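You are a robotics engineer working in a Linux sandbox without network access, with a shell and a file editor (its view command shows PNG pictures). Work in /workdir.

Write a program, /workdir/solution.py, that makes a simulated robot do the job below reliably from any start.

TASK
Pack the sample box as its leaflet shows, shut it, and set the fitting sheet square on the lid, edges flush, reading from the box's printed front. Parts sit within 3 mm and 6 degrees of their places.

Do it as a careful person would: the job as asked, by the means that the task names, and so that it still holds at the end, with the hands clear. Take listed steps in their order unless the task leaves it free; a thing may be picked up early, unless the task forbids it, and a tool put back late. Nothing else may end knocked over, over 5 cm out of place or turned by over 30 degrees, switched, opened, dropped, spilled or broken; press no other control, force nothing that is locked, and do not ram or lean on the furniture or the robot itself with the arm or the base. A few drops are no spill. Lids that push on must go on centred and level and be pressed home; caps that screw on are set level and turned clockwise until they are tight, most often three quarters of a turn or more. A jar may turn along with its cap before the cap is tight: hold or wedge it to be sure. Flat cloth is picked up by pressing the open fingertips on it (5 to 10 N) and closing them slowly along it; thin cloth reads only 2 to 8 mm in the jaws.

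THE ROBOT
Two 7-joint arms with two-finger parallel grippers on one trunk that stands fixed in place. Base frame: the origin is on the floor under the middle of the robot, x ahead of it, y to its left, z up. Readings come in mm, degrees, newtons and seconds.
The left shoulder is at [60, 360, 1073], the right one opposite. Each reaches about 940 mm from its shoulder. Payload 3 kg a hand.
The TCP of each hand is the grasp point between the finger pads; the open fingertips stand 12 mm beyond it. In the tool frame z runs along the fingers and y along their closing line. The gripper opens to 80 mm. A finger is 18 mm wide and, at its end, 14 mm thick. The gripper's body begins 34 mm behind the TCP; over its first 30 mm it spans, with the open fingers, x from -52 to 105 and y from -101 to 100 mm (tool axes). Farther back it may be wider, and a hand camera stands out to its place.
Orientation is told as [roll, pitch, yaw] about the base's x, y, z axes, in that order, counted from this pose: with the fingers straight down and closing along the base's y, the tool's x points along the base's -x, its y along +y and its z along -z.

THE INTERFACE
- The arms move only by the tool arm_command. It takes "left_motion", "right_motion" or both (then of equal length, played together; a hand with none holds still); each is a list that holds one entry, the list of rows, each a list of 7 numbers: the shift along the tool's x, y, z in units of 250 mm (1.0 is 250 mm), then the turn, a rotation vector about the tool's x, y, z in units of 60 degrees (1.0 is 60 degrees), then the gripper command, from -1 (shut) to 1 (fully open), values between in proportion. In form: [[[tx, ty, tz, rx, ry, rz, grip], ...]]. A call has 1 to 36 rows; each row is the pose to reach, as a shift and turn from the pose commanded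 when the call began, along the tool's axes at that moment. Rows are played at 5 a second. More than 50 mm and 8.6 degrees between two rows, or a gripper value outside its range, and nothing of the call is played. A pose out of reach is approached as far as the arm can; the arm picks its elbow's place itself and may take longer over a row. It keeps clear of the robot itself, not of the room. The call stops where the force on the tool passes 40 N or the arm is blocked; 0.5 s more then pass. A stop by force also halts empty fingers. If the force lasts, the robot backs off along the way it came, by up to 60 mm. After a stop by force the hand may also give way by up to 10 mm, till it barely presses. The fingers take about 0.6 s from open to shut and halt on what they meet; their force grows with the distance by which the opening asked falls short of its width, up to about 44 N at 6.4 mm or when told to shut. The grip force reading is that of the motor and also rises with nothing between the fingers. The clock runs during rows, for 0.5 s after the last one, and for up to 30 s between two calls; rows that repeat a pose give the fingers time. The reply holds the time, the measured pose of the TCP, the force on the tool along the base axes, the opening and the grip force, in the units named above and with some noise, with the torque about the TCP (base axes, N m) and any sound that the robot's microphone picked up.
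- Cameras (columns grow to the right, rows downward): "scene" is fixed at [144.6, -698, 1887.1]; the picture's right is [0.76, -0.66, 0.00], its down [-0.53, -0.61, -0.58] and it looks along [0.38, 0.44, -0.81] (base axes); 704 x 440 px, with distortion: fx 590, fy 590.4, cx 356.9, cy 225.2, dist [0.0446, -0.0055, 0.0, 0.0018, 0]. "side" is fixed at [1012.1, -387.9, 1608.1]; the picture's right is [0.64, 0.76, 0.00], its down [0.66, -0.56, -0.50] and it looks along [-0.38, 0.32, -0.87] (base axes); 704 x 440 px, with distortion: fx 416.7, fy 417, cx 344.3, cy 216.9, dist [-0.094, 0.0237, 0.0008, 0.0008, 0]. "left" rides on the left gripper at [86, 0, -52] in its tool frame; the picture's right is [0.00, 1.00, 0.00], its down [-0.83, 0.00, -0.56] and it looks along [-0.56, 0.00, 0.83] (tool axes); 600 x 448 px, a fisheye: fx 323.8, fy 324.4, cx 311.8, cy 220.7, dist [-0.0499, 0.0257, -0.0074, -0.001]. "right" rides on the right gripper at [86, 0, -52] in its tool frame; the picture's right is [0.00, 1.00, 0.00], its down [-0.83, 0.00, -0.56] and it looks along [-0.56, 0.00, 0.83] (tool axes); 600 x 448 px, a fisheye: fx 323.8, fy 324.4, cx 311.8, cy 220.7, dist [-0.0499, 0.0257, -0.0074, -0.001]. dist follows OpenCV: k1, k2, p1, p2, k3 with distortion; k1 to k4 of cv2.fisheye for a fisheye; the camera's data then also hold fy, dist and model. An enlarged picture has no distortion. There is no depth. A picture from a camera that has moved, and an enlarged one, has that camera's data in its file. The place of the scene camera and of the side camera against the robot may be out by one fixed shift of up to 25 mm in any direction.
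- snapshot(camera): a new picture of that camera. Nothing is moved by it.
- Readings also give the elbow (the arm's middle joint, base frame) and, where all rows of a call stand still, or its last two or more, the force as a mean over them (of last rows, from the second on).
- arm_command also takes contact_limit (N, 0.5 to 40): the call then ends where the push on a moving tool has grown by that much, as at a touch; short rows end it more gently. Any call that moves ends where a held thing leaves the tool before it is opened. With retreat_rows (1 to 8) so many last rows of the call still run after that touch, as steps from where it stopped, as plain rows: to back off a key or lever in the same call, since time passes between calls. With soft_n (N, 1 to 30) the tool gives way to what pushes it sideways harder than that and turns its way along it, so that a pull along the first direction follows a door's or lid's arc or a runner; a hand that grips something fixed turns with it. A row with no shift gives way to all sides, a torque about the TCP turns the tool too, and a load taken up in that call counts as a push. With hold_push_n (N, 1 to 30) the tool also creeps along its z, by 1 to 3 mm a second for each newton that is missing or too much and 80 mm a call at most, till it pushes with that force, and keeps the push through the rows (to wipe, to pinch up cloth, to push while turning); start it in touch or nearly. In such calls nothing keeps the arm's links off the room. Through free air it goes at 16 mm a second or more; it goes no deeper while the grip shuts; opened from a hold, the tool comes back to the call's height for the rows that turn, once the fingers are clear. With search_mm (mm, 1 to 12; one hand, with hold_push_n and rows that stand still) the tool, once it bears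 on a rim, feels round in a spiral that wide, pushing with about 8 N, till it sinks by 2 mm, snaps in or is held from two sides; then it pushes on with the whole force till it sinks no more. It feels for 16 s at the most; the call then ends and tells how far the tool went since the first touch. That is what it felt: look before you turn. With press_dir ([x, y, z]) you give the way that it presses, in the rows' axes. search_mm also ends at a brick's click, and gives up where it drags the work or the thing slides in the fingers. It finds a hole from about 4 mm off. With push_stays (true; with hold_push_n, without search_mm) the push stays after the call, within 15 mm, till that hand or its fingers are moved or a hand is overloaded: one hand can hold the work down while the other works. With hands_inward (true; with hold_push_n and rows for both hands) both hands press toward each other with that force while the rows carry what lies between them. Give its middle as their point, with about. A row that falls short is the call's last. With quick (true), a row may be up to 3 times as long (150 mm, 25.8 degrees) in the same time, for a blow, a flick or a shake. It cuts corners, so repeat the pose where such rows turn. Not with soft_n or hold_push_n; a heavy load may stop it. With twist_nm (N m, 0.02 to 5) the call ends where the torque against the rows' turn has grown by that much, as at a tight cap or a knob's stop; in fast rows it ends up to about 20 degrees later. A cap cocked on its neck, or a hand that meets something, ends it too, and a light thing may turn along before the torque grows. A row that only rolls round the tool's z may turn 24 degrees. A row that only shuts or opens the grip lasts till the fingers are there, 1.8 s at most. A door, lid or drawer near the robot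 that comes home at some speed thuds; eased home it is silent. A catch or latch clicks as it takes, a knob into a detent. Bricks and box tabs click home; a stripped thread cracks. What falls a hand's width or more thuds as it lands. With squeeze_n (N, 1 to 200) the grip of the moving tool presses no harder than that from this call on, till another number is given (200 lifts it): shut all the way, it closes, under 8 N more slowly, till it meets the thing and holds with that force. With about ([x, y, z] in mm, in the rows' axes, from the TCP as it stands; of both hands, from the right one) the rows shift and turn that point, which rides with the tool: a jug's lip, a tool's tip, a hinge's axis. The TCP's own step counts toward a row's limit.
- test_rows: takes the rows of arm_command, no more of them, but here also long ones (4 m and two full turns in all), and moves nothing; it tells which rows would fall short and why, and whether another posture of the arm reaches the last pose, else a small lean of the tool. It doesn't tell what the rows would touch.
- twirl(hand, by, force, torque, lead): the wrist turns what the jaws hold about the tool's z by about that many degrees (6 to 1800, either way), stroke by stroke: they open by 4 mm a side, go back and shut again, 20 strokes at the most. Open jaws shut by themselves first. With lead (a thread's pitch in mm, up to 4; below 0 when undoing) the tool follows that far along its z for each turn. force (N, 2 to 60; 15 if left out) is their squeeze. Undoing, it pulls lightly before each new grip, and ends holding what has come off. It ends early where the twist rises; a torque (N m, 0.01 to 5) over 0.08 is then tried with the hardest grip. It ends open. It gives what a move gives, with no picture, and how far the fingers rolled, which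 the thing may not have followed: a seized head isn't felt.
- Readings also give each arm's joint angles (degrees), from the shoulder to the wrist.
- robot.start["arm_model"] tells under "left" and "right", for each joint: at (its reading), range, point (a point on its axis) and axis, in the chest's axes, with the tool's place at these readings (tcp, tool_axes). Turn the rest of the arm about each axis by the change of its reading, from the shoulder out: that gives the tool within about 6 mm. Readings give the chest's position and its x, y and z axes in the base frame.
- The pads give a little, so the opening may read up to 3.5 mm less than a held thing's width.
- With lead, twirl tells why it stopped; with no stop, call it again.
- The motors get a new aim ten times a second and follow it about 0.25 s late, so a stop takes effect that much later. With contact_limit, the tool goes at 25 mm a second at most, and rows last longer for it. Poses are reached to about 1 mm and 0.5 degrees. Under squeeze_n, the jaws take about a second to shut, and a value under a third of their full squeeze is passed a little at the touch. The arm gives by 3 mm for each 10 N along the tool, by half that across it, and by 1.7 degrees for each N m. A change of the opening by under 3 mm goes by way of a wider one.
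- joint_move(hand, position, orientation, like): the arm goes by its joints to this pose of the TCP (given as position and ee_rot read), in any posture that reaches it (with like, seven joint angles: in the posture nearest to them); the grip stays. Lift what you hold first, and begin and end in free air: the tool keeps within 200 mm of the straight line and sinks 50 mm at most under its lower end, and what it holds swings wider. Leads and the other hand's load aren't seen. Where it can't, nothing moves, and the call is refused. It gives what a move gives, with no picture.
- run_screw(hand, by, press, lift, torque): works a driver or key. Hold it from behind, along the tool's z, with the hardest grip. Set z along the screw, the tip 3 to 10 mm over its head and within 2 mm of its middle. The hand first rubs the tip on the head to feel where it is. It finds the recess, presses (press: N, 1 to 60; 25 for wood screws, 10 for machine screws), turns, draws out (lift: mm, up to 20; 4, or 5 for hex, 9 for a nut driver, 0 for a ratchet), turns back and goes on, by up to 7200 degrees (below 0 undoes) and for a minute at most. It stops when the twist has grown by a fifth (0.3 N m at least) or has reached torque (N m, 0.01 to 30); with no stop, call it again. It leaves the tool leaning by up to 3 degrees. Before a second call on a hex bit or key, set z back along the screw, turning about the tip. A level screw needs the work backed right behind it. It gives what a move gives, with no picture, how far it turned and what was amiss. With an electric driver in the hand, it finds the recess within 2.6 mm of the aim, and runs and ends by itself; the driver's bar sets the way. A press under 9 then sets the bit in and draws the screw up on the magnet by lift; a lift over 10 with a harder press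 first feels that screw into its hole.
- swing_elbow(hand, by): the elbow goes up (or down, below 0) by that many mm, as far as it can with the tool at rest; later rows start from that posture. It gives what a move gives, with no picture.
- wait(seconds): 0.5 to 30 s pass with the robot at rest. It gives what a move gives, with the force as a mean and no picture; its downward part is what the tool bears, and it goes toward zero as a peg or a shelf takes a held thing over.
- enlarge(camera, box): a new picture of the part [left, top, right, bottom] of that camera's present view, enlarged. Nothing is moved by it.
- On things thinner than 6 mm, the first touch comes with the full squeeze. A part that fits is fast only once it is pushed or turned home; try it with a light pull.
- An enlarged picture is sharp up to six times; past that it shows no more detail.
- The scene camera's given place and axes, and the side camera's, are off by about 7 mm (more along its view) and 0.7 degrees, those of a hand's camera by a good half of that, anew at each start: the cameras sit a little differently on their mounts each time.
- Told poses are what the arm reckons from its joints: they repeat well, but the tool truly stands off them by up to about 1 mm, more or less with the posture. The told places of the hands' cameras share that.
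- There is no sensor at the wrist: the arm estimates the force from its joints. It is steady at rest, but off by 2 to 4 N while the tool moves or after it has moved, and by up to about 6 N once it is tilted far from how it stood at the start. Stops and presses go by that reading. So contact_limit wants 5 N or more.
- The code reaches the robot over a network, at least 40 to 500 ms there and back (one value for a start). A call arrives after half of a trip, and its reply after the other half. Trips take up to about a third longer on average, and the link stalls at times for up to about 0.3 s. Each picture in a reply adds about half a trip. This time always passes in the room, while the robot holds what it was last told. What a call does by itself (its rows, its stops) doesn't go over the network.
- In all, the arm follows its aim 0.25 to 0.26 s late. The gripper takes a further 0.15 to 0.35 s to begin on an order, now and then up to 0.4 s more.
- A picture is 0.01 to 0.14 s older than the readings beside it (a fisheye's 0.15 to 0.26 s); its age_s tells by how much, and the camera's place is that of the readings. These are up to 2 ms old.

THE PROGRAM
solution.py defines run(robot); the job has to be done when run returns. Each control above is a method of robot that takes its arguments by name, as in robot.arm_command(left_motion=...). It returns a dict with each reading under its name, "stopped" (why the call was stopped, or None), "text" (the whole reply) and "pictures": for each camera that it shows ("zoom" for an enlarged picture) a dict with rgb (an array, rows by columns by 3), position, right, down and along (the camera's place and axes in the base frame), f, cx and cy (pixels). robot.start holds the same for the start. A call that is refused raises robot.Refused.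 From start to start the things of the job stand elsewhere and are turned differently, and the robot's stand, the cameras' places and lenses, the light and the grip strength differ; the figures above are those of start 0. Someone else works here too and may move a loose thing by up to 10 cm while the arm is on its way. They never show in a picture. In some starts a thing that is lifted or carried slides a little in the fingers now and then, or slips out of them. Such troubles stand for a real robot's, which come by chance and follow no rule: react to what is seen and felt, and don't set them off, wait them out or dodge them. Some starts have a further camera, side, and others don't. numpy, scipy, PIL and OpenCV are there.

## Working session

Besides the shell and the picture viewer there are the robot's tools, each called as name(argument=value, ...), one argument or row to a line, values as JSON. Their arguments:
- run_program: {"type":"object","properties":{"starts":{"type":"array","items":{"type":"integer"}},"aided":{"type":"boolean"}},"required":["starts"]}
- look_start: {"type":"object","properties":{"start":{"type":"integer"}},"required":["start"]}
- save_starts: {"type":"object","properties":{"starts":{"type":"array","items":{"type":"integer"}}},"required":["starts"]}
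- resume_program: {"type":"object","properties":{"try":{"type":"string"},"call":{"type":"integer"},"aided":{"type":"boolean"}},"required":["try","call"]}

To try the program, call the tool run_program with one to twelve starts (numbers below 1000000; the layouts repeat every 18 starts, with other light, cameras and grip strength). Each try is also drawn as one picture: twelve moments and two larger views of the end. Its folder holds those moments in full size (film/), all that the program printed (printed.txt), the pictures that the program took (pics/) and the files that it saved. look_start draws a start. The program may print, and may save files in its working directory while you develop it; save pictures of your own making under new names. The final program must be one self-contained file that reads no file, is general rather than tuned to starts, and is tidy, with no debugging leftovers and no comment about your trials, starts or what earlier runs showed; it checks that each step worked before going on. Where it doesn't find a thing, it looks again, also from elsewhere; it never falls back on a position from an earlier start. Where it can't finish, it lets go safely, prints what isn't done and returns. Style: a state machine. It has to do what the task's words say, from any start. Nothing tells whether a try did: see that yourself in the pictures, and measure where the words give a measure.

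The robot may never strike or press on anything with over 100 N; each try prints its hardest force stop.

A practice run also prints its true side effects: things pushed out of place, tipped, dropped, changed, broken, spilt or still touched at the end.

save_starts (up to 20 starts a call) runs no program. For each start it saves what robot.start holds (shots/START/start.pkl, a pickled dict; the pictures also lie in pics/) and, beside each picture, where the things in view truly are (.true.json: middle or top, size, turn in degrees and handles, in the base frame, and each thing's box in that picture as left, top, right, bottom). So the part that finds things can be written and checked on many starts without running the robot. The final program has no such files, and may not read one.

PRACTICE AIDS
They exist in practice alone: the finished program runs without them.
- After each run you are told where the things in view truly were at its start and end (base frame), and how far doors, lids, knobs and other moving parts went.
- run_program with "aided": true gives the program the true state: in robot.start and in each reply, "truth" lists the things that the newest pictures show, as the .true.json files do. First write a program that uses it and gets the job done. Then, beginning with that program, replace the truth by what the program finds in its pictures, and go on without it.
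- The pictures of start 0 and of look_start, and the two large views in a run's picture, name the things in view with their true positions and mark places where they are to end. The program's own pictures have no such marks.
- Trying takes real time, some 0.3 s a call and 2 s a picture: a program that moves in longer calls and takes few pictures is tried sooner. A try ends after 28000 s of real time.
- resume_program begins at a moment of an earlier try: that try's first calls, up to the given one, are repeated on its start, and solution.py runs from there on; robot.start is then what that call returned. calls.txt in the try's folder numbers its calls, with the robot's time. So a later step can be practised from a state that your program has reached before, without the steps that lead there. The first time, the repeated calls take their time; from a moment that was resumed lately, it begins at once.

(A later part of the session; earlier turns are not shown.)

```bash
cd /workdir && cat src/50_plan.py
```

```text
# ---------------------------------------------------------------- planning

CRUISE = TABLE + 260.0
STAND_OFF = 55.0
WIDEST_GRASP = 66.0
RELEASE_PLAY = 3.6


def skin(cuboids, spacing, radius=0.0):
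    """Spheres, as rows of x, y, z and radius, on the faces of the cuboids."""
    found = []
    for pose, half in cuboids:
        grid = np.stack(np.meshgrid(*(np.linspace(-1, 1, int(2 * size / spacing) + 2) for size in half)), -1).reshape(-1, 3)
        found.append(carry(pose, grid[np.abs(grid).max(1) == 1] * half))
    points = np.concatenate(found)
    return np.c_[points, np.full(len(points), radius)]


@lru_cache(maxsize=None)
def hand_spheres(opening):
    tool = np.eye(4)
    camera = [cuboid(tool, (64, 107), (-15, 15), (-75, -32)), cuboid(tool, (22, 64), (-6, 6), (-95, -60))]
    leads = [cuboid(tool, (-15, 15), (-104, 104), (-130, -110)), cuboid(tool, (-25, 25), (-88, 88), (-158, -120))]
    flange = [[0, 0, -back, radius] for back, radius in ((115, 38), (140, 47), (165, 50), (200, 56), (235, 56))]
    levels = np.arange(TIP, -38, -3.0)
    thickness = np.interp(-levels, (-TIP, 3, 15), (14, 19.6, 27))
    fingers = [[x, side * (opening / 2 + share * thick), z, 0] for z, thick in zip(levels, thickness)
               for side, share, x in product((1, -1), (0, 0.5, 1), (-9.5, 0, 9.5)) if x or share == 1 or z == TIP]
    return np.concatenate([fingers, skin(palm_cuboids(tool) + camera + leads, 14, 1.5), flange])


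def arm_spheres(arm, tool, opening, load=()):
    """Spheres that stand for the hand, what it holds, the wrist and the forearm, which rises to the elbow."""
    hand = np.concatenate([hand_spheres(round(opening * 2) / 2)] + [skin([solid], 10) for solid in load])
    wrist = arm.wrist(tool)
    inward = unit(arm.shoulder - wrist)
    across = unit(np.cross(tool[:3, 2], inward))
    rising = unit(inward + [0, 0, 0.5])
    links = [wrist + aside * across + up * rising for aside in (-60, 0, 60) for up in (0, 80, 160)]
    return np.concatenate([np.c_[carry(tool, hand[:, :3]), hand[:, 3]], np.c_[links, np.full(len(links), 62.0)]])


class Room:
    """What an arm must keep clear of."""

    def __init__(self, cuboids, ground=None):
        self.ground = ground
        self.back = np.array([inverse(pose) for pose, _ in cuboids])
        self.halves = np.array([half for _, half in cuboids])

    def distances(self, points):
        local = points @ self.back[:, :3, :3].transpose(0, 2, 1) + self.back[:, None, :3, 3]
        beyond = np.abs(local) - self.halves[:, None]
        distances = (np.linalg.norm(np.maximum(beyond, 0), axis=-1) + np.minimum(beyond.max(-1), 0)).min(0)
        return np.minimum(distances, self.ground.distance(points) - 3) if self.ground else distances

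    def clearance(self, spheres):
        return (np.minimum(self.distances(spheres[:, :3]), spheres[:, 2] - TABLE) - spheres[:, 3]).min()


@dataclass
class Grasp:
    """A way to hold a part: the tool's pose, the part's pose in the tool, and the way out from there."""
    tool: np.ndarray
    hold: np.ndarray
    span: float
    jaws: float
    out: np.ndarray

    @property
    def stand_off(self):
        return shift(*STAND_OFF * self.out) @ self.tool


class Planner:
    """Chooses grasps, places and routes that keep an arm clear of the scene."""

    def __init__(self, scene, arm):
        self.scene, self.arm = scene, arm

    def room(self, but=(), lid=None):
        scene = self.scene
        return Room(box_cuboids(scene.box) + lid_cuboids(scene.box, scene.lid if lid is None else lid)
                    + scene.part_cuboids(but) + scene.sheet_cuboids(), scene.ground)

    def clearance(self, room, tool, opening, load=()):
        return room.clearance(arm_spheres(self.arm, tool, opening, load))

    def way_out(self, room, tool, jaws, hold, part, margin):
        """A direction in which the hand can come and leave, with and without the part, or None."""
        if self.clearance(room, tool, jaws) < margin:
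            return None
        load = [(hold, part.half - margin - 1)]
        for out in (np.array([0.0, 0.0, 1.0]), -tool[:3, 2]):
            poses = [shift(*back * out) @ tool for back in (8, 18, 30, 42, STAND_OFF)]
            if self.arm.reaches(poses[-1]) and all(self.clearance(room, pose, jaws, load) > margin for pose in poses):
                return out
        return None

    def grasp_options(self, part, pose, leaning):
        """Grasps in reach, the most natural first, as (tool, hold, span, whether it may go straight into the box)."""
        options = []
        leans = product(range(-48, 49, 12), (0, 8, -8, 16, -16), (0, 20, -20, 35, -35) if part.shape == "rail" else (0,))
        for yaw, (pitch, roll, along), shy in product(range(0, 360, 15 if part.round else 90),
                                                      leans if leaning else [(0, 0, 0)], (0, 4)):
            span = part.size[1 if part.round or yaw % 180 == 0 else 0]
            plain = abs(pitch) <= 12 and not roll and not along
            if span > WIDEST_GRASP or part.round and roll:
                continue
            point = along, 0, part.half[2] + TIP - max((part.depth if plain else 13) - shy, 7)
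            tool = levelled(pose) @ tool_pose(point, yaw, pitch, roll)
            if self.arm.reaches(tool):
                hold = inverse(tool_pose(point, 0 if part.round else yaw, pitch))
                plain = plain and (part.round or (yaw % 180 == 90) == (part.shape == "pack"))
                cost = abs(pitch) + 3 * abs(roll) + abs(along) + shy + abs(self.arm.wind(tool) - 20) / 15 + 40 * (not plain)
                options.append((cost, len(options), tool, hold, span, plain))
        return [option[2:] for option in sorted(options)]

    def grasps(self, part, pose, room, only_easy=False):
        """The grasps that are clear; roomy ones come before tight ones."""
        options = self.grasp_options(part, pose, not only_easy)
        rounds = list(product((True, False), ((8.0, 5.0), (4.5, 2.0))))
        for plain, (play, margin) in rounds[:1] if only_easy else rounds:
            for tool, hold, span, kind in options:
                aslant = part.size[2] * abs(tool[2, 1])
                jaws = min(span + 2 * play + aslant, FULL_OPENING)
                out = self.way_out(room, tool, jaws, hold, part, margin) if kind == plain else None
                if out is not None:
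                    yield Grasp(tool, hold, span, jaws, out)

    def best_grasp(self, part, but=(), lid=None):
        return next(self.grasps(part, self.scene.loose[part], self.room([part, *but], lid)), None)

    def packing(self, part, hold, span):
        """Where in the box's frame to let the part go: as deep in its pocket and as level as the hand can get it."""
        scene, depth = self.scene, FOAM_TOP - SEAT
        room = Room(box_cuboids(scene.box) + lid_cuboids(scene.box, LID_OPEN) + scene.part_cuboids([part]))
        options = []
        for yaw, lean, sink in product(range(0, 360, 90 if part.round else 180),
                                       (0, 7, 9, 11, 13) if part.shape == "rail" else (0,), (8, 7, 6, 5, 4, 3)):
            pivot = shift(*part.pocket, FOAM_TOP - sink / 2)
            aim = pivot @ turn(y=-lean) @ inverse(pivot) @ part.seat(depth - sink) @ turn(z=yaw)
            tool = scene.box @ aim @ inverse(hold)
            if self.arm.reaches(tool) and tool[2, 2] < -cos(20):
                aside = np.linalg.norm((tool @ self.arm.mount)[:2, 3] - scene.box[:2, 3])
                options.append((lean - 1.5 * sink + aside / 20, len(options), aim, tool))
        for _, _, aim, tool in sorted(options):
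            if all(self.clearance(room, shift(z=up) @ tool, span + RELEASE_PLAY) > 1.0 for up in (0, 2, 10, 20)):
                return aim
        return None

    def parking(self, part, hold, span):
        """A way to set the part down where it hinders no other and can be taken straight into the box, or None."""
        scene = self.scene
        room, later = self.room([part]), self.room([part], LID_OPEN)
        here = place_of(self.arm.pose)
        spots = []
        for point, yaw in product(plane(scene.box, (-195, 240), (-360, 100), part.half[2], 15.0).reshape(-1, 3), range(0, 360, 30)):
            pose = shift(*point) @ turn(z=yaw)
            if self.arm.stretch(pose @ FINGERS_DOWN) < LONGEST_REACH - 25:
                spots.append((np.linalg.norm(point - here), len(spots), pose))
        outline = skin([(np.eye(4), part.half * [1, 1, 0])], 10)[:, :3]
        wanted = [self.best_grasp(other) for other in PARTS if other in scene.loose]
        reserved = [arm_spheres(self.arm, grasp.tool, grasp.jaws) for grasp in wanted if grasp]
        for free, kept in ((38.0, reserved), (24.0, reserved), (14.0, reserved), (14.0, reserved[:1])):
            for _, _, pose in sorted(spots):
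                points, tool = carry(pose, outline), pose @ inverse(hold)
                if not scene.ground.on_bench(points) or later.distances(points).min() < free or not self.arm.reaches(tool):
                    continue
                if any(Room([(pose, part.half + 5)]).distances(spheres[:, :3]).min() < 4 for spheres in kept):
                    continue
                out = self.way_out(room, tool, span + 12, hold, part, 4.0)
                if out is not None and next(self.grasps(part, pose, later, True), None) and self.arm.can_follow([tool]):
                    return Grasp(tool, hold, span, span + 12, out)
        return None

    def route(self, goal, opening, load=()):
        """Stops that lead to the goal: up, across at the lowest height that is clear, and down."""
        start, room = self.arm.pose, self.room()
        margin = min(12.0, *(self.clearance(room, pose, opening, load) - 1 for pose in (start, goal)))
        lowest = max(start[2, 3], goal[2, 3])
        for height in [None, *np.arange(lowest, max(lowest, CRUISE) + 20, 20)]:
            stops = [goal] if height is None else [shift(z=height - pose[2, 3]) @ pose for pose in (start, goal)] + [goal]
            if all(self.clearance(room, pose, opening, load) > margin for pose in self.arm.way(stops, 15.0, 8.0)):
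                break
        return stops
```

```bash
cd /workdir && cat src/60_job.py
```

```text
# ---------------------------------------------------------------- the job

# Views: the camera's x, y and height, the tool's yaw, and the slant of the line of sight.
FIRST_VIEWS = ((430, -130, 450, 0, 22), (470, 60, 470, 0, 25), (470, -300, 470, 0, 25))
PART_VIEWS = ((-70, -280, 330, 10, 10), (50, -330, 330, 90, 20), (180, -250, 350, 160, 0), (110, -80, 340, 195, 8))
OUTER_VIEW = (60, -490, 420, 90, 22)
SLANTED_BOX_VIEW, BOX_VIEW = (0, 20, 330, -45, 22), (-60, -20, 350, 0, 15)
LID_VIEWS = {"right": (140, -210, 340, 100, 25), "left": (140, 210, 340, -100, 25)}
BEHIND_VIEWS = ((190, -190, 340, 110, 25), (210, -50, 360, 150, 0))
LEFT_VIEWS = ((-80, 10, 330, 10, 12), (-90, 230, 330, 0, 12), (20, 300, 330, -90, 18), (130, 170, 340, -175, 5))

CAGE_RADIUS, CAGE_PITCH, CAGE_ROLL = 120.0, 84.0, 35.0

# Scooping: the sheet's tilt, the fingers' slope and their opening, from under the edge to the grip.
SCOOP = ((2, 40, 80), (6, 33, 70), (10, 26, 56), (14, 20, 40), (18, 19, 20), (20, 20, 8), (20, 20, 0))
UNSCOOP = ((17, 17, 8), (13, 20, 40), (10, 26, 66), (8.5, 36, 80))
SCOOP_SLOPE, SCOOP_INSET, PAD_BACK = 42.0, 8.0, 8.0
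SHEET_RUN_ON = 6.0


def cage_pose(box, angle, inset):
    """The left tool with the lid's side edge between its fingers, this far in."""
    point = carry(box @ lid_frame(angle), (CAGE_RADIUS, BOX_WIDTH / 2 - inset, -LID_THICKNESS / 2))
    roll = np.clip(angle - 90, -CAGE_ROLL, CAGE_ROLL)
    return shift(*point) @ turn_of(box) @ turn(y=roll) @ tool_pose((0, 0, 0), 90, CAGE_PITCH)


def cage_opening(angle):
    """Wide enough that the lid slides between the pads and is never pinched."""
    return 10.0 + 0.8 * max(abs(angle - 90) - CAGE_ROLL, 0)


def scoop_pose(sheet, pivot, sheet_tilt, slope, opening):
    """The tool with its lower pad under the end of a sheet that tilts about a line at this x."""
    arm = pivot + SHEET_LENGTH / 2 - SCOOP_INSET
    touch = shift(pivot - arm * cos(sheet_tilt), 0, arm * sin(sheet_tilt) - SHEET_THICKNESS)
    return sheet @ touch @ turn(y=slope - 90) @ tool_pose((0, 0, 0), -90) @ shift(0, opening / 2, PAD_BACK)


class Job:
    """The state machine. Each state is a method that returns the next one."""

    def __init__(self, robot):
        self.robot = robot
        self.scene = Scene()
        self.right, self.left = (Arm(robot, name) for name in HANDS)
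        self.planners = {arm: Planner(self.scene, arm) for arm in (self.right, self.left)}
        self.planner = self.planners[self.right]
        self.attempts = Counter()
        self.part = self.hold = self.span = None
        self.sheet_hold = None
        self.sheet_set = False

    def run(self):
        state = self.survey
        try:
            while state:
                state = state()
        except (Trouble, self.robot.Refused) as trouble:
            print("Stopped:", trouble)
            self.let_go()
        for arm in (self.right, self.left):
            self.park(arm)
        self.report()

    def attempt(self, what, limit):
        self.attempts[what] += 1
        if self.attempts[what] > limit:
            raise Trouble(f"could not {what}")

    def report(self):
        left_over = [f"pack the {part.name}" for part in PARTS if part not in self.scene.packed]
        left_over += ["shut the lid"] * bool(self.scene.lid) + ["set the sheet on the lid"] * (not self.sheet_set)
        print("Not done: " + ", ".join(left_over) if left_over else "Done.")

    # Moving about and looking

    def fly(self, arm, goal, jaws=FULL_OPENING):
        """Rises above everything and goes to a pose that is as high."""
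        rise = CRUISE - arm.pose[2, 3]
        if rise > 30:
            arm.move(shift(z=rise) @ arm.pose)
        return arm.move(goal, jaws=jaws)

    def park(self, arm):
        goal = arm.viewpoint(np.array([330, 400 * arm.side, TABLE + 420]), 0, tilt(arm.mount))
        if gap(arm.pose, goal)[0] > 10:
            self.fly(arm, goal, arm.jaws)

    def travel(self, arm, goal, jaws=None, load=()):
        opening = arm.opening if jaws is None else max(jaws, arm.opening)
        return arm.move(*self.planners[arm].route(goal, opening, load), jaws=jaws, step=25.0 if load else 40.0)

    def look(self, arm):
        """Takes a picture and brings the scene up to date with it."""
        view = arm.picture()
        if arm is self.right and self.hold is not None:
            view.blinds.append((arm.pose @ self.hold, self.part.half + 2))
        view.shows_box = self.scene.take_in(view)
        if self.scene.ground:
            self.scene.review(view)
        return view

    def look_from(self, arm, spot, frame=None):
        frame = self.scene.box if frame is None else frame
        self.fly(arm, arm.viewpoint(carry(frame, spot[:3]), heading(frame) + spot[3], spot[4]))
        return self.look(arm)

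    def find_box(self):
        for spot in FIRST_VIEWS:
            view = self.look_from(self.right, spot, shift(z=TABLE))
            if view.shows_box:
                return view
        raise Trouble("the box is not to be seen")

    def take_stock(self, views):
        """Looks for every part that is unaccounted for, and maps the ground."""
        for part in self.missing():
            self.scene.find_part(part, views)
        for view in views:
            self.scene.map_ground(view)

    def missing(self):
        return [part for part in PARTS if part not in self.scene.packed and part not in self.scene.loose]

    def measure_lid(self, arm):
        for spot in (LID_VIEWS[arm.name], SLANTED_BOX_VIEW):
            angle = self.scene.lid_angle(self.look_from(arm, spot))
            if angle is not None:
                self.scene.lid = 0.0 if angle < 2.0 else LID_OPEN if angle > LID_OPEN - 10 else angle
                return self.scene.lid
        raise Trouble("the lid is not to be seen")

    def find_sheet(self, views):
        """Looks for the sheet on its rest, on the shut lid and on the bench."""
        heights = [REST_SIZE[2]] + [LID_TOP] * (not self.scene.lid) + [0.0]
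        self.scene.sheet = None
        if not any(self.scene.find_sheet(views, height + SHEET_THICKNESS) for height in heights):
            return False
        if self.sheet_lies_at(REST_SIZE[2]):
            self.scene.rest = self.scene.sheet @ shift(z=-SHEET_THICKNESS - REST_SIZE[2] / 2)
        return True

    def sheet_lies_at(self, height):
        return abs(self.scene.sheet[2, 3] - TABLE - height) < 6

    # States: taking stock

    def survey(self):
        self.park(self.left)
        views = [self.find_box()] + [self.look_from(self.right, spot) for spot in (SLANTED_BOX_VIEW, *PART_VIEWS, OUTER_VIEW)]
        self.park(self.right)
        left_views = [self.look_from(self.left, spot) for spot in LEFT_VIEWS]
        self.park(self.left)
        self.find_sheet(left_views)
        self.take_stock(views + left_views)
        return self.choose

    def choose(self):
        """Decides which part to take up next, and whether the lid has to make way for it."""
        scene, planner = self.scene, self.planner
        waiting = [part for part in PARTS if part not in scene.packed]
        if not waiting:
            return self.shut_lid
        if scene.lid < LID_OPEN:
            self.part = next((part for part in waiting if part in scene.loose
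                              and not planner.best_grasp(part, lid=LID_OPEN) and planner.best_grasp(part)), None)
            return self.pick if self.part else self.open_lid
        self.part = waiting[0]
        if self.part not in scene.loose:
            return self.search
        if planner.best_grasp(self.part):
            return self.pick
        if planner.best_grasp(self.part, lid=LID_RAISED):
            return self.raise_lid
        for other in waiting[1:]:
            if other in scene.loose and planner.best_grasp(self.part, [other]) and planner.best_grasp(other):
                self.part = other
                return self.pick
        del scene.loose[self.part]
        return self.search

    def search(self):
        """Looks over the bench again; a part that is nowhere on it lies under the lid."""
        self.attempt(f"find the {self.part.name} where a hand can take it", 5)
        views = []
        for spot in (*PART_VIEWS, BOX_VIEW):
            views.append(self.look_from(self.right, spot))
            if self.scene.find_part(self.part, views[-1:]):
                break
        self.take_stock(views)
        return self.choose if self.part in self.scene.loose else self.raise_lid

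    # States: the lid

    def swing_lid(self, to):
        """Takes the lid's edge loosely between the left fingers, leads it to this angle and leaves it."""
        arm, box, start = self.left, self.scene.box, self.scene.lid
        self.park(self.right)
        outside = cage_pose(box, start, -40)
        self.travel(arm, outside, 50.0)
        if arm.move(cage_pose(box, start, 0), step=15.0, contact_limit=8):
            angles = np.linspace(start, to, int(abs(to - start) / 4) + 2)
            arm.grip(cage_opening(start))
            arm.play([cage_pose(box, angle, 0) for angle in angles], [cage_opening(angle) for angle in angles])
            if to > LID_AJAR:
                arm.grip(40.0)
        arm.move(shift(*40 * box[:3, 1]) @ arm.pose, step=10.0)
        self.scene.lid = 0.0 if to <= LID_AJAR else to
        arm.move(shift(z=90) @ arm.pose, jaws=50.0)

    def raise_lid(self):
        """Stands the lid up, short of where it would fall shut, to get at what lies under it."""
        self.attempt("get at what lies under the lid", 4)
        self.look_from(self.left, BOX_VIEW)
        self.swing_lid(LID_RAISED)
        self.park(self.left)
        if self.measure_lid(self.right) == LID_OPEN:
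            return self.raise_lid
        if not self.scene.lid:
            raise Trouble("the lid fell shut")
        self.take_stock([self.look_from(self.right, spot) for spot in BEHIND_VIEWS])
        return self.choose

    def open_lid(self):
        self.attempt("open the lid again", 6)
        self.measure_lid(self.right)
        self.swing_lid(LID_OPEN - 2)
        self.park(self.left)
        self.scene.lid = LID_OPEN
        return self.choose if self.measure_lid(self.right) == LID_OPEN else self.open_lid

    def shut_lid(self):
        self.attempt("shut the lid", 3)
        self.park(self.right)
        self.look_from(self.left, BOX_VIEW)
        self.swing_lid(LID_AJAR)
        return self.shut_lid if self.measure_lid(self.left) else self.locate_sheet

    # States: the parts

    def pick(self):
        arm, part, scene = self.right, self.part, self.scene
        self.attempt(f"pick up the {part.name}", 10)
        for _ in range(3):
            planned = scene.loose[part]
            grasp = next((grasp for grasp in self.planner.grasps(part, planned, self.planner.room([part]))
                          if arm.can_follow([grasp.stand_off, grasp.tool])), None)
            if grasp is None or not self.travel(arm, grasp.stand_off, grasp.jaws):
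                break
            view = self.look(arm)
            if part not in scene.loose:
                break
            moved = scene.loose[part] @ inverse(planned)
            tool = arm.pose @ inverse(view.true_tool) @ moved @ grasp.tool
            if gap(tool, grasp.tool)[0] < 3 and self.planner.clearance(self.planner.room([part]), tool, grasp.jaws) > 1:
                return self.close_on(grasp, tool)
        return self.choose

    def close_on(self, grasp, tool):
        arm, part = self.right, self.part
        away = shift(*STAND_OFF * grasp.out) @ tool
        arm.move(shift(*25 * grasp.out) @ tool, step=15.0)
        if arm.move(tool, step=5.0, contact_limit=9):
            arm.settle(tool)
            arm.grip(0.0, squeeze_n=part.squeeze)
            if abs(arm.opening - grasp.span + 1) < 3.5:
                del self.scene.loose[part]
                self.hold, self.span = grasp.hold, grasp.span
                arm.move(shift(*-20 * grasp.out) @ away, step=8.0)
                return self.carry
            arm.grip(grasp.jaws)
        arm.move(away, step=15.0)
        self.look(arm)
        return self.choose

    def load(self):
        return [(self.hold, self.part.half)]

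    def check_hold(self):
        """Looks at the part in the fingers; returns the picture, or None if the part has gone."""
        if self.right.opening < self.span - 5:
            return None
        view = self.look(self.right)
        view.blinds.pop()
        hold = self.scene.fit_held(self.part, self.hold, view)
        if hold is None:
            return None
        self.hold = hold
        return view

    def carry(self):
        """Decides whether the part goes into the box now or is set down first."""
        if not self.check_hold():
            return self.dropped
        due = next(part for part in PARTS if part not in self.scene.packed)
        ready = self.part is due and self.scene.lid == LID_OPEN
        return self.pack if ready and self.planner.packing(self.part, self.hold, self.span) is not None else self.set_aside

    def set_aside(self):
        arm, part = self.right, self.part
        self.attempt(f"set the {part.name} down", 8)
        spot = self.planner.parking(part, self.hold, self.span)
        if spot is None:
            raise Trouble(f"there is no room to set the {part.name} down")
        before = self.hold
        self.travel(arm, shift(*-20 * spot.out) @ spot.stand_off, load=self.load())
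        if not self.check_hold():
            return self.dropped
        if gap(before, self.hold)[1] > 3 or self.planner.way_out(self.planner.room(), spot.tool, spot.jaws, before, part, 2.0) is None:
            return self.set_aside
        arm.move(shift(z=-0.5) @ spot.tool @ before @ inverse(self.hold), step=5.0, contact_limit=7)
        self.release(spot.jaws, spot.out)
        self.scene.loose[part] = spot.tool @ before
        self.look(arm)
        return self.choose

    def release(self, jaws, out):
        arm = self.right
        arm.grip(jaws)
        self.hold = None
        arm.move(shift(*15 * out) @ arm.pose, step=5.0)
        arm.move(shift(*(STAND_OFF - 15) * out) @ arm.pose, step=20.0)

    def pack(self):
        """Lowers the part into its pocket, steering by pictures that show both."""
        arm, part, scene = self.right, self.part, self.scene
        self.attempt(f"get the {part.name} into its pocket", 8)
        view = None
        for height in (BOX_HEIGHT + 14, FOAM_TOP + 7, None):
            aim = self.planner.packing(part, self.hold, self.span)
            if aim is None:
                return self.withdraw
            rise = 0.0 if height is None else height + part.half[2] - aim[2, 3]
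            goal = scene.box @ shift(z=rise) @ aim @ inverse(self.hold)
            if view is None:
                arrived = self.travel(arm, goal, load=self.load())
            else:
                arrived = self.lower(arm.pose @ inverse(view.true_tool) @ goal)
            view = self.check_hold()
            if view is None:
                return self.dropped
            if not arrived or not view.shows_box:
                return self.withdraw
        off = inverse(aim) @ inverse(scene.box) @ view.true_tool @ self.hold
        if np.abs(off[:2, 3]).max() > 1.5 or off[2, 3] > 2:
            return self.withdraw
        self.release(self.span + RELEASE_PLAY, np.array([0.0, 0.0, 1.0]))
        return self.check_pocket

    def lower(self, goal):
        """Gets in line above the goal, then comes down on it by touch."""
        arm = self.right
        above = shift(z=max(arm.pose[2, 3] - goal[2, 3], 0)) @ goal
        if not arm.move(above, step=10.0, swing=3.0):
            return False
        arm.settle(above, 0.2, 0.1)
        return arm.move(goal, step=4.0, contact_limit=7)

    def withdraw(self):
        """Lifts the part out of the box for another go."""
        arm = self.right
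        bottom = (arm.pose @ self.hold)[2, 3] - self.part.half[2]
        arm.move(shift(z=max(TABLE + BOX_HEIGHT + 30 - bottom, 20)) @ arm.pose, step=10.0)
        return self.carry

    def check_pocket(self):
        arm, part, scene = self.right, self.part, self.scene
        scene.packed[part] = part.seat()
        pose, seated = scene.fit_in_box(part, self.look(arm))
        if not seated:
            pose, seated = scene.fit_in_box(part, self.look_from(arm, BOX_VIEW))
        if seated:
            scene.packed[part] = inverse(scene.box) @ pose
            print(f"Packed the {part.name}.")
            return self.choose
        del scene.packed[part]
        if pose is not None:
            scene.loose[part] = pose
        return self.choose

    def dropped(self):
        print(f"The {self.part.name} slipped out of the fingers.")
        self.hold = None
        self.right.move(shift(z=60) @ self.right.pose, step=20.0)
        return self.search

    # States: the sheet

    def locate_sheet(self):
        self.attempt("find the sheet", 6)
        views = []
        for spot in LEFT_VIEWS:
            views.append(self.look_from(self.left, spot))
            if len(views) > 1 and self.find_sheet(views):
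                return self.square_sheet if self.sheet_lies_at(LID_TOP) else self.scoop_sheet
        return self.locate_sheet

    def scoop_sheet(self):
        """Gets the lower finger under the end of the sheet that overhangs its rest, and lifts it into the grip."""
        arm, scene = self.left, self.scene
        self.attempt("pick up the sheet", 4)
        if not self.sheet_lies_at(REST_SIZE[2]):
            raise Trouble("the sheet lies flat on the bench")
        end = turn(z=0 if scene.sheet[0, 0] > 0 else 180)

        def pose(*stage):
            return scoop_pose(scene.sheet @ end, REST_SIZE[0] / 2, *stage)

        def before(back):
            return shift(*(scene.sheet @ end)[:3, :3] @ [-back, 0, -2.5]) @ pose(0, SCOOP_SLOPE, FULL_OPENING)

        self.fly(arm, shift(z=150) @ before(35))
        arm.read(self.robot.swing_elbow(hand=arm.name, by=-200))
        if not (arm.move(shift(z=30) @ before(35), step=20.0) and arm.move(before(35), step=5.0, contact_limit=9)):
            return self.locate_sheet
        sheet = scene.fit_sheet(scene.sheet, [self.look(arm)], 2.0)
        if sheet is None:
            return self.locate_sheet
        scene.sheet = sheet
        arm.settle(before(30))
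        arm.move(before(0), step=6.0, contact_limit=9)
        for stage in SCOOP:
            arm.move(pose(*stage), jaws=stage[2], step=5.0, swing=3.0)
        arm.grip(0.0, squeeze_n=200)
        self.sheet_hold = end
        scene.sheet = None
        return self.lay_sheet

    def lay_sheet(self):
        """Brings the sheet round over the lid, rests its far end there and lowers the near one."""
        arm, scene = self.left, self.scene
        place = scene.sheet_place @ self.sheet_hold @ shift(-SHEET_RUN_ON)

        def pose(*stage):
            return scoop_pose(place, SHEET_LENGTH / 2, *stage)

        landing = pose(UNSCOOP[0][0], UNSCOOP[0][1], 0)
        lifted = shift(z=70) @ arm.pose
        steep = [shift(*at[:2, 3], TABLE + 285) @ turn_of(at) @ turn(x=40) for at in (lifted, landing)]
        steep = [shift(*50 * at[:3, 2] * [1, 1, 0]) @ at for at in steep]
        arrived = arm.move(lifted, step=15.0) and arm.move(*steep, shift(z=40) @ landing, step=25.0, swing=5.0)
        if arrived and arm.move(shift(z=1) @ landing, step=8.0):
            for stage in UNSCOOP:
                arm.move(pose(*stage), jaws=stage[2], step=5.0, swing=3.0)
            arm.move(shift(*-36 * place[:3, 0]) @ arm.pose, step=3.0)
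        self.sheet_hold = None
        arm.move(shift(z=100) @ arm.pose, step=25.0)
        return self.locate_sheet

    def square_sheet(self):
        """Slides the sheet with the fingertips until its edges are flush with the lid's."""
        arm, scene = self.left, self.scene
        self.attempt("square the sheet", 8)
        view = self.look_from(arm, (-70, 0, 270, 0, 16))
        scene.sheet = scene.fit_sheet(scene.sheet, [view], 4.0)
        if scene.sheet is None:
            return self.locate_sheet
        distance, angle = gap(scene.sheet, scene.sheet_place)
        off = np.linalg.norm((scene.sheet - scene.sheet_place)[:2, 3])
        if off < 0.8 and angle < 0.4:
            self.sheet_set = True
            return None
        press = shift(*(scene.sheet[:2, 3] + scene.box[:2, 3]) / 2, scene.sheet_place[2, 3] + TIP) @ turn_of(scene.box) @ FINGERS_DOWN
        correction = levelled(scene.sheet_place) @ inverse(shift(z=scene.sheet_place[2, 3] - scene.sheet[2, 3]) @ scene.sheet)
        arm.move(shift(z=8) @ press, jaws=FULL_OPENING)
        arm.move(shift(z=-2) @ press, step=1.5, contact_limit=5)
        arm.play([arm.pose] * 3, hold_push_n=6)
        arm.move(correction @ arm.pose, step=2.0, swing=1.0, hold_push_n=6)
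        arm.move(shift(z=20) @ arm.pose, step=5.0)
        scene.sheet = scene.sheet_place
        return self.square_sheet

    def let_go(self):
        """Puts down whatever a hand still holds."""
        if self.hold is not None:
            arm = self.right
            arm.move(shift(z=TABLE - (arm.pose @ self.hold)[2, 3]) @ arm.pose, step=5.0, contact_limit=7)
            self.release(self.span + 8, np.array([0.0, 0.0, 1.0]))


def run(robot):
    Job(robot).run()
```

```bash
cd /workdir && cat exp/dbg.py; cat tools/ed.py tools/rv.py tools/tr.py tools/rel.py; ls exp tools
```

```text
import json, time, traceback
_T={}; _N=[0]; _J=[None]
_TN={'rail':'sample rail','small block':'small show block','medium block':'medium show block','large block':'large show block','white pot':'white cap pot','orange pack':'orange seal pack','yellow pot':'yellow grease pot'}
np.set_printoptions(precision=2,suppress=True,linewidth=200)
def _f(p): return 'None' if p is None else f'{place_of(p)} {rotvec(p)}'
class _R:
    def __init__(s,r): s.r=r; s.start=r.start; s.Refused=r.Refused; s.n=0; s.t=0
    def __getattr__(s,k):
        def call(**a):
            try: z=getattr(s.r,k)(**a)
            except s.r.Refused as e: print('  REFUSED',k,e); raise
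            s.n+=1; s.t=z.get('time_s',s.t); s.last=z
            for t in z.get('truth') or []: _T[t['name']]=t
            if z.get('stopped'): print(f'  #{s.n} STOP',z['stopped'][:200])
            if z.get('heard'): print(f'  #{s.n} heard',z['heard'])
            if k=='test_rows' and 'fall short' in z['text']: print(f'  #{s.n} test:',z['text'][:160].replace('\n',' '))
            if k=='arm_command': s.cmd=z
            return z
        return call
def _wrap(cls,name,after):
    f=getattr(cls,name)
    def g(*a,**k):
        r=f(*a,**k); after(r,*a,**k); return r
    setattr(cls,name,g)
def _pic(v,arm):
    j=_J[0]; z=j.robot.last; p=z['pictures'][arm.name]; n=f'v{j.robot.n:03d}'; v.name=n
    cv2.imwrite(n+'.png',p['rgb'][:,:,::-1]); d={k:(x.tolist() if hasattr(x,'tolist') else x) for k,x in p.items() if k!='rgb'}
    sc=j.scene; d.update(tool=arm.pose.tolist(),width=arm.opening,hand=arm.name,truth=z.get('truth'),state=sc.state.tolist(),cover=sc.cover.tolist(),lid=sc.lid,
        part=j.part and j.part.name,hold=None if j.hold is None else j.hold.tolist(),packed={p.name:q.tolist() for p,q in sc.packed.items()},loose={p.name:q.tolist() for p,q in sc.loose.items()},
        sheet=None if sc.sheet is None else sc.sheet.tolist(),rest=None if sc.rest is None else sc.rest.tolist(),bench={k:x.tolist() for k,x in sc.bench.items()})
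    json.dump(d,open(n+'.json','w'))
_wrap(Arm,'picture',_pic)
def _play(r,arm,poses,*a,**k):
    if not r: print(f'  #{_J[0].robot.n} short',arm.name,np.array(gap(arm.pose,poses[-1])),'joints',_J[0].robot.cmd[arm.name+'_joint angles'],'F',_J[0].robot.cmd[arm.name+'_contact_force'],'w',arm.opening)
_wrap(Arm,'play',_play)
_wrap(Scene,'take_in',lambda r,s,v: None if r else print('  ',v.name,'no box'))
def _held(r,s,part,hold,v):
    o='' if r is None or not v.shows_box else 'in box '+_f(inverse(s.box@part.seat())@v.true_tool@r)
    print('  ',v.name,'held w',v.opening,'d',_f(None if r is None else r@inverse(hold)),o)
_wrap(Scene,'fit_held',_held)
_wrap(Scene,'fit_in_box',lambda r,s,p,v: print('  ',v.name,'pocket',r[1],_f(None if r[0] is None else inverse(s.box@p.seat())@r[0])))
_wrap(Scene,'lid_angle',lambda r,s,v: print('  ',v.name,'lid',r and round(r,1),_T.get('sample box lid',{}).get('now','')))
_wrap(Scene,'find_part',lambda r,s,p,vs: print('   find',p.name,r and carry(inverse(s.box),place_of(s.loose[p])).round(),vs[-1].name))
_wrap(Scene,'fit_sheet',lambda r,s,p,vs,*a: print('  ',vs[-1].name,'sheet',_f(None if r is None else inverse(s.sheet_place)@r)))
_wrap(Planner,'parking',lambda r,s,p,h,w: print('   parking',r and _f(inverse(s.scene.box)@r.tool@h)))
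def _state(name):
    f=getattr(Job,name)
    def g(j,*a):
        print(f'#{j.robot.n} t={j.robot.t:.0f} {name}',j.part.name if j.part and name in('pick','search','set_aside','pack') else '',
              *([round(yaw_and_lean(a[1])[0]),yaw_and_lean(a[1])[1].round(),'jaws',a[0].jaws,'out',a[0].out] if name=='close_on' else []))
        return f(j,*a)
    setattr(Job,name,g)
for _n in 'survey search raise_lid open_lid shut_lid pick close_on set_aside pack withdraw dropped locate_sheet scoop_sheet lay_sheet square_sheet'.split(): _state(_n)
def run(robot):
    j=_J[0]=Job(_R(robot))
    try: j.run()
    except Exception: traceback.print_exc(); print(traceback.format_exc()[-600:])
    print('calls',j.robot.n,'time',j.robot.t,'cpu',round(time.process_time()))
def sub(f,a,b):
    f='/workdir/src/'+f if '/' not in f else f
    s=open(f).read(); assert s.count(a)==1,(f,a,s.count(a)); open(f,'w').write(s.replace(a,b))
def block(f,start,end,new):
    f='/workdir/src/'+f if '/' not in f else f
    s=open(f).read(); assert s.count(start)==1,(start,s.count(start)); i=s.index(start); k=len(s) if end is None else s.index(end,i+1)
    open(f,'w').write(s[:i]+new+s[k:])
B,TH,V,S,P,J='10_base.py','20_things.py','30_vision.py','40_scene.py','50_plan.py','60_job.py'
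import sys; sys.path.insert(0,'/workdir/tools')
from ds import *
import pickle,os
np.set_printoptions(precision=2,suppress=True,linewidth=200)
class RB: pass
PN={p.name:p for p in PARTS}
def rundir(n,s=None): return sorted(glob.glob(f'/workdir/runs/{int(n):03d}_start{"*" if s is None else s}'))[0]
def meta(d,n): return json.load(open(f'{d}/{n}.json'))
def names(d): return sorted(os.path.basename(f)[:-5] for f in glob.glob(d+'/v[0-9]*.json'))
def job(d):
    s=int(d.split('start')[1])%18; rb=RB(); rb.start=pickle.load(open(f'/workdir/shots/{s}/start.pkl','rb')); return Job(rb)
def survey(d):
    j=job(d); sc=j.scene; views=[]
    for n in names(d):
        if meta(d,n)['loose']: break
        v=loadview(f'{d}/{n}'); v.name=n; v.shows_box=sc.take_in(v); views.append(v)
    j.find_sheet([v for v in views if v.hand=='left']); j.take_stock(views)
    return j,views
def restore(j,d,n):
    m=meta(d,n); sc=j.scene; sc.state=np.array(m['state']); sc.cover=np.array(m['cover']); sc.lid=m['lid']
    sc.packed={PN[k]:np.array(x) for k,x in m['packed'].items()}; sc.loose={PN[k]:np.array(x) for k,x in m['loose'].items()}
    sc.sheet=m['sheet'] and np.array(m['sheet']); sc.rest=m['rest'] and np.array(m['rest']); sc.bench={k:np.array(x) for k,x in m['bench'].items()}
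    j.part=m['part'] and PN[m['part']]; j.hold=m['hold'] and np.array(m['hold'])
    if sc.ground is None: sc.ground=Ground(sc.box)
    v=loadview(f'{d}/{n}'); v.name=n; (j.right if v.hand=='right' else j.left).pose=v.tool
    return v,m
def hmap(j,things=(),k=3):
    g=j.scene.ground; g.distance(np.zeros(3)); H=(g.distances<0).sum(2)*6
    im=cv2.applyColorMap(np.uint8(np.clip(H*1.5,0,255)),cv2.COLORMAP_JET); im[(H==0)&g.bench]=(120,150,170); im=cv2.resize(im,None,fx=k,fy=k,interpolation=0)
    for t in things:
        if 'size' in t:
            c=carry(inverse(g.frame)@shift(*t['centre'])@turn(z=t['yaw']),np.array([[1,1,0],[1,-1,0],[-1,-1,0],[-1,1,0]])*t['size']/2)
            cv2.polylines(im,[np.int32((c[:,1::-1]-[MAP_ZONE[1][0],MAP_ZONE[0][0]])/6*k+k/2)],True,(255,255,255))
    return np.ascontiguousarray(im[::-1,::-1]),H
import sys; sys.path.insert(0,'/workdir/tools')
from rv import *
d=rundir(sys.argv[1],sys.argv[2]); a,b=int(sys.argv[3]),int(sys.argv[4])
for n in names(d):
    if a<=int(n[1:])<=b:
        m=meta(d,n); t={x['name']:x for x in m['truth'] or []}; bx=t.get('white sample box'); p=m['part'] and t.get(TN[PN[m['part']]])
        B=shift(*m['state'][12:15])@turn(z=m['state'][15]); tool=inverse(B)@np.array(m['tool'])
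        print(n,'est',np.array(m['state'][12:]),'true',bx and (bx['centre'][:2],bx['yaw']),m['part'],p and (p['centre'],p['yaw'],p['tilt']),'tool',place_of(tool),'w',m['width'])
import sys; sys.path.insert(0,'/workdir/tools')
from rv import *
d=rundir(sys.argv[1],sys.argv[2]); a,b=int(sys.argv[3]),int(sys.argv[4])
for n in names(d):
    if a<=int(n[1:])<=b:
        m=meta(d,n); t={x['name']:x for x in m['truth'] or []}; bx=t.get('white sample box')
        if not bx: continue
        B=shift(*bx['centre'][:2],TABLE)@turn(z=m['state'][15]); o=''
        for p in PARTS:
            if TN[p] in t:
                r=carry(inverse(B),t[TN[p]]['centre'])-place_of(p.seat())
                if abs(r[:2]).max()<15: o+=f' {p.name[:3]} {r.round(1)}t{t[TN[p]]["tilt"]}'
        print(n,np.array(m['state'][12:]).round(1),bx['centre'][:2],o)
exp:
dbg.py
e1.py
e2.py
e3.py
e4.py
e5.py
e6.py
lib.py

tools:
cam.py
ds.py
ed.py
measure_box.py
mont.py
rel.py
rv.py
t7.py
t8.py
t9.py
tr.py
truth.py
```

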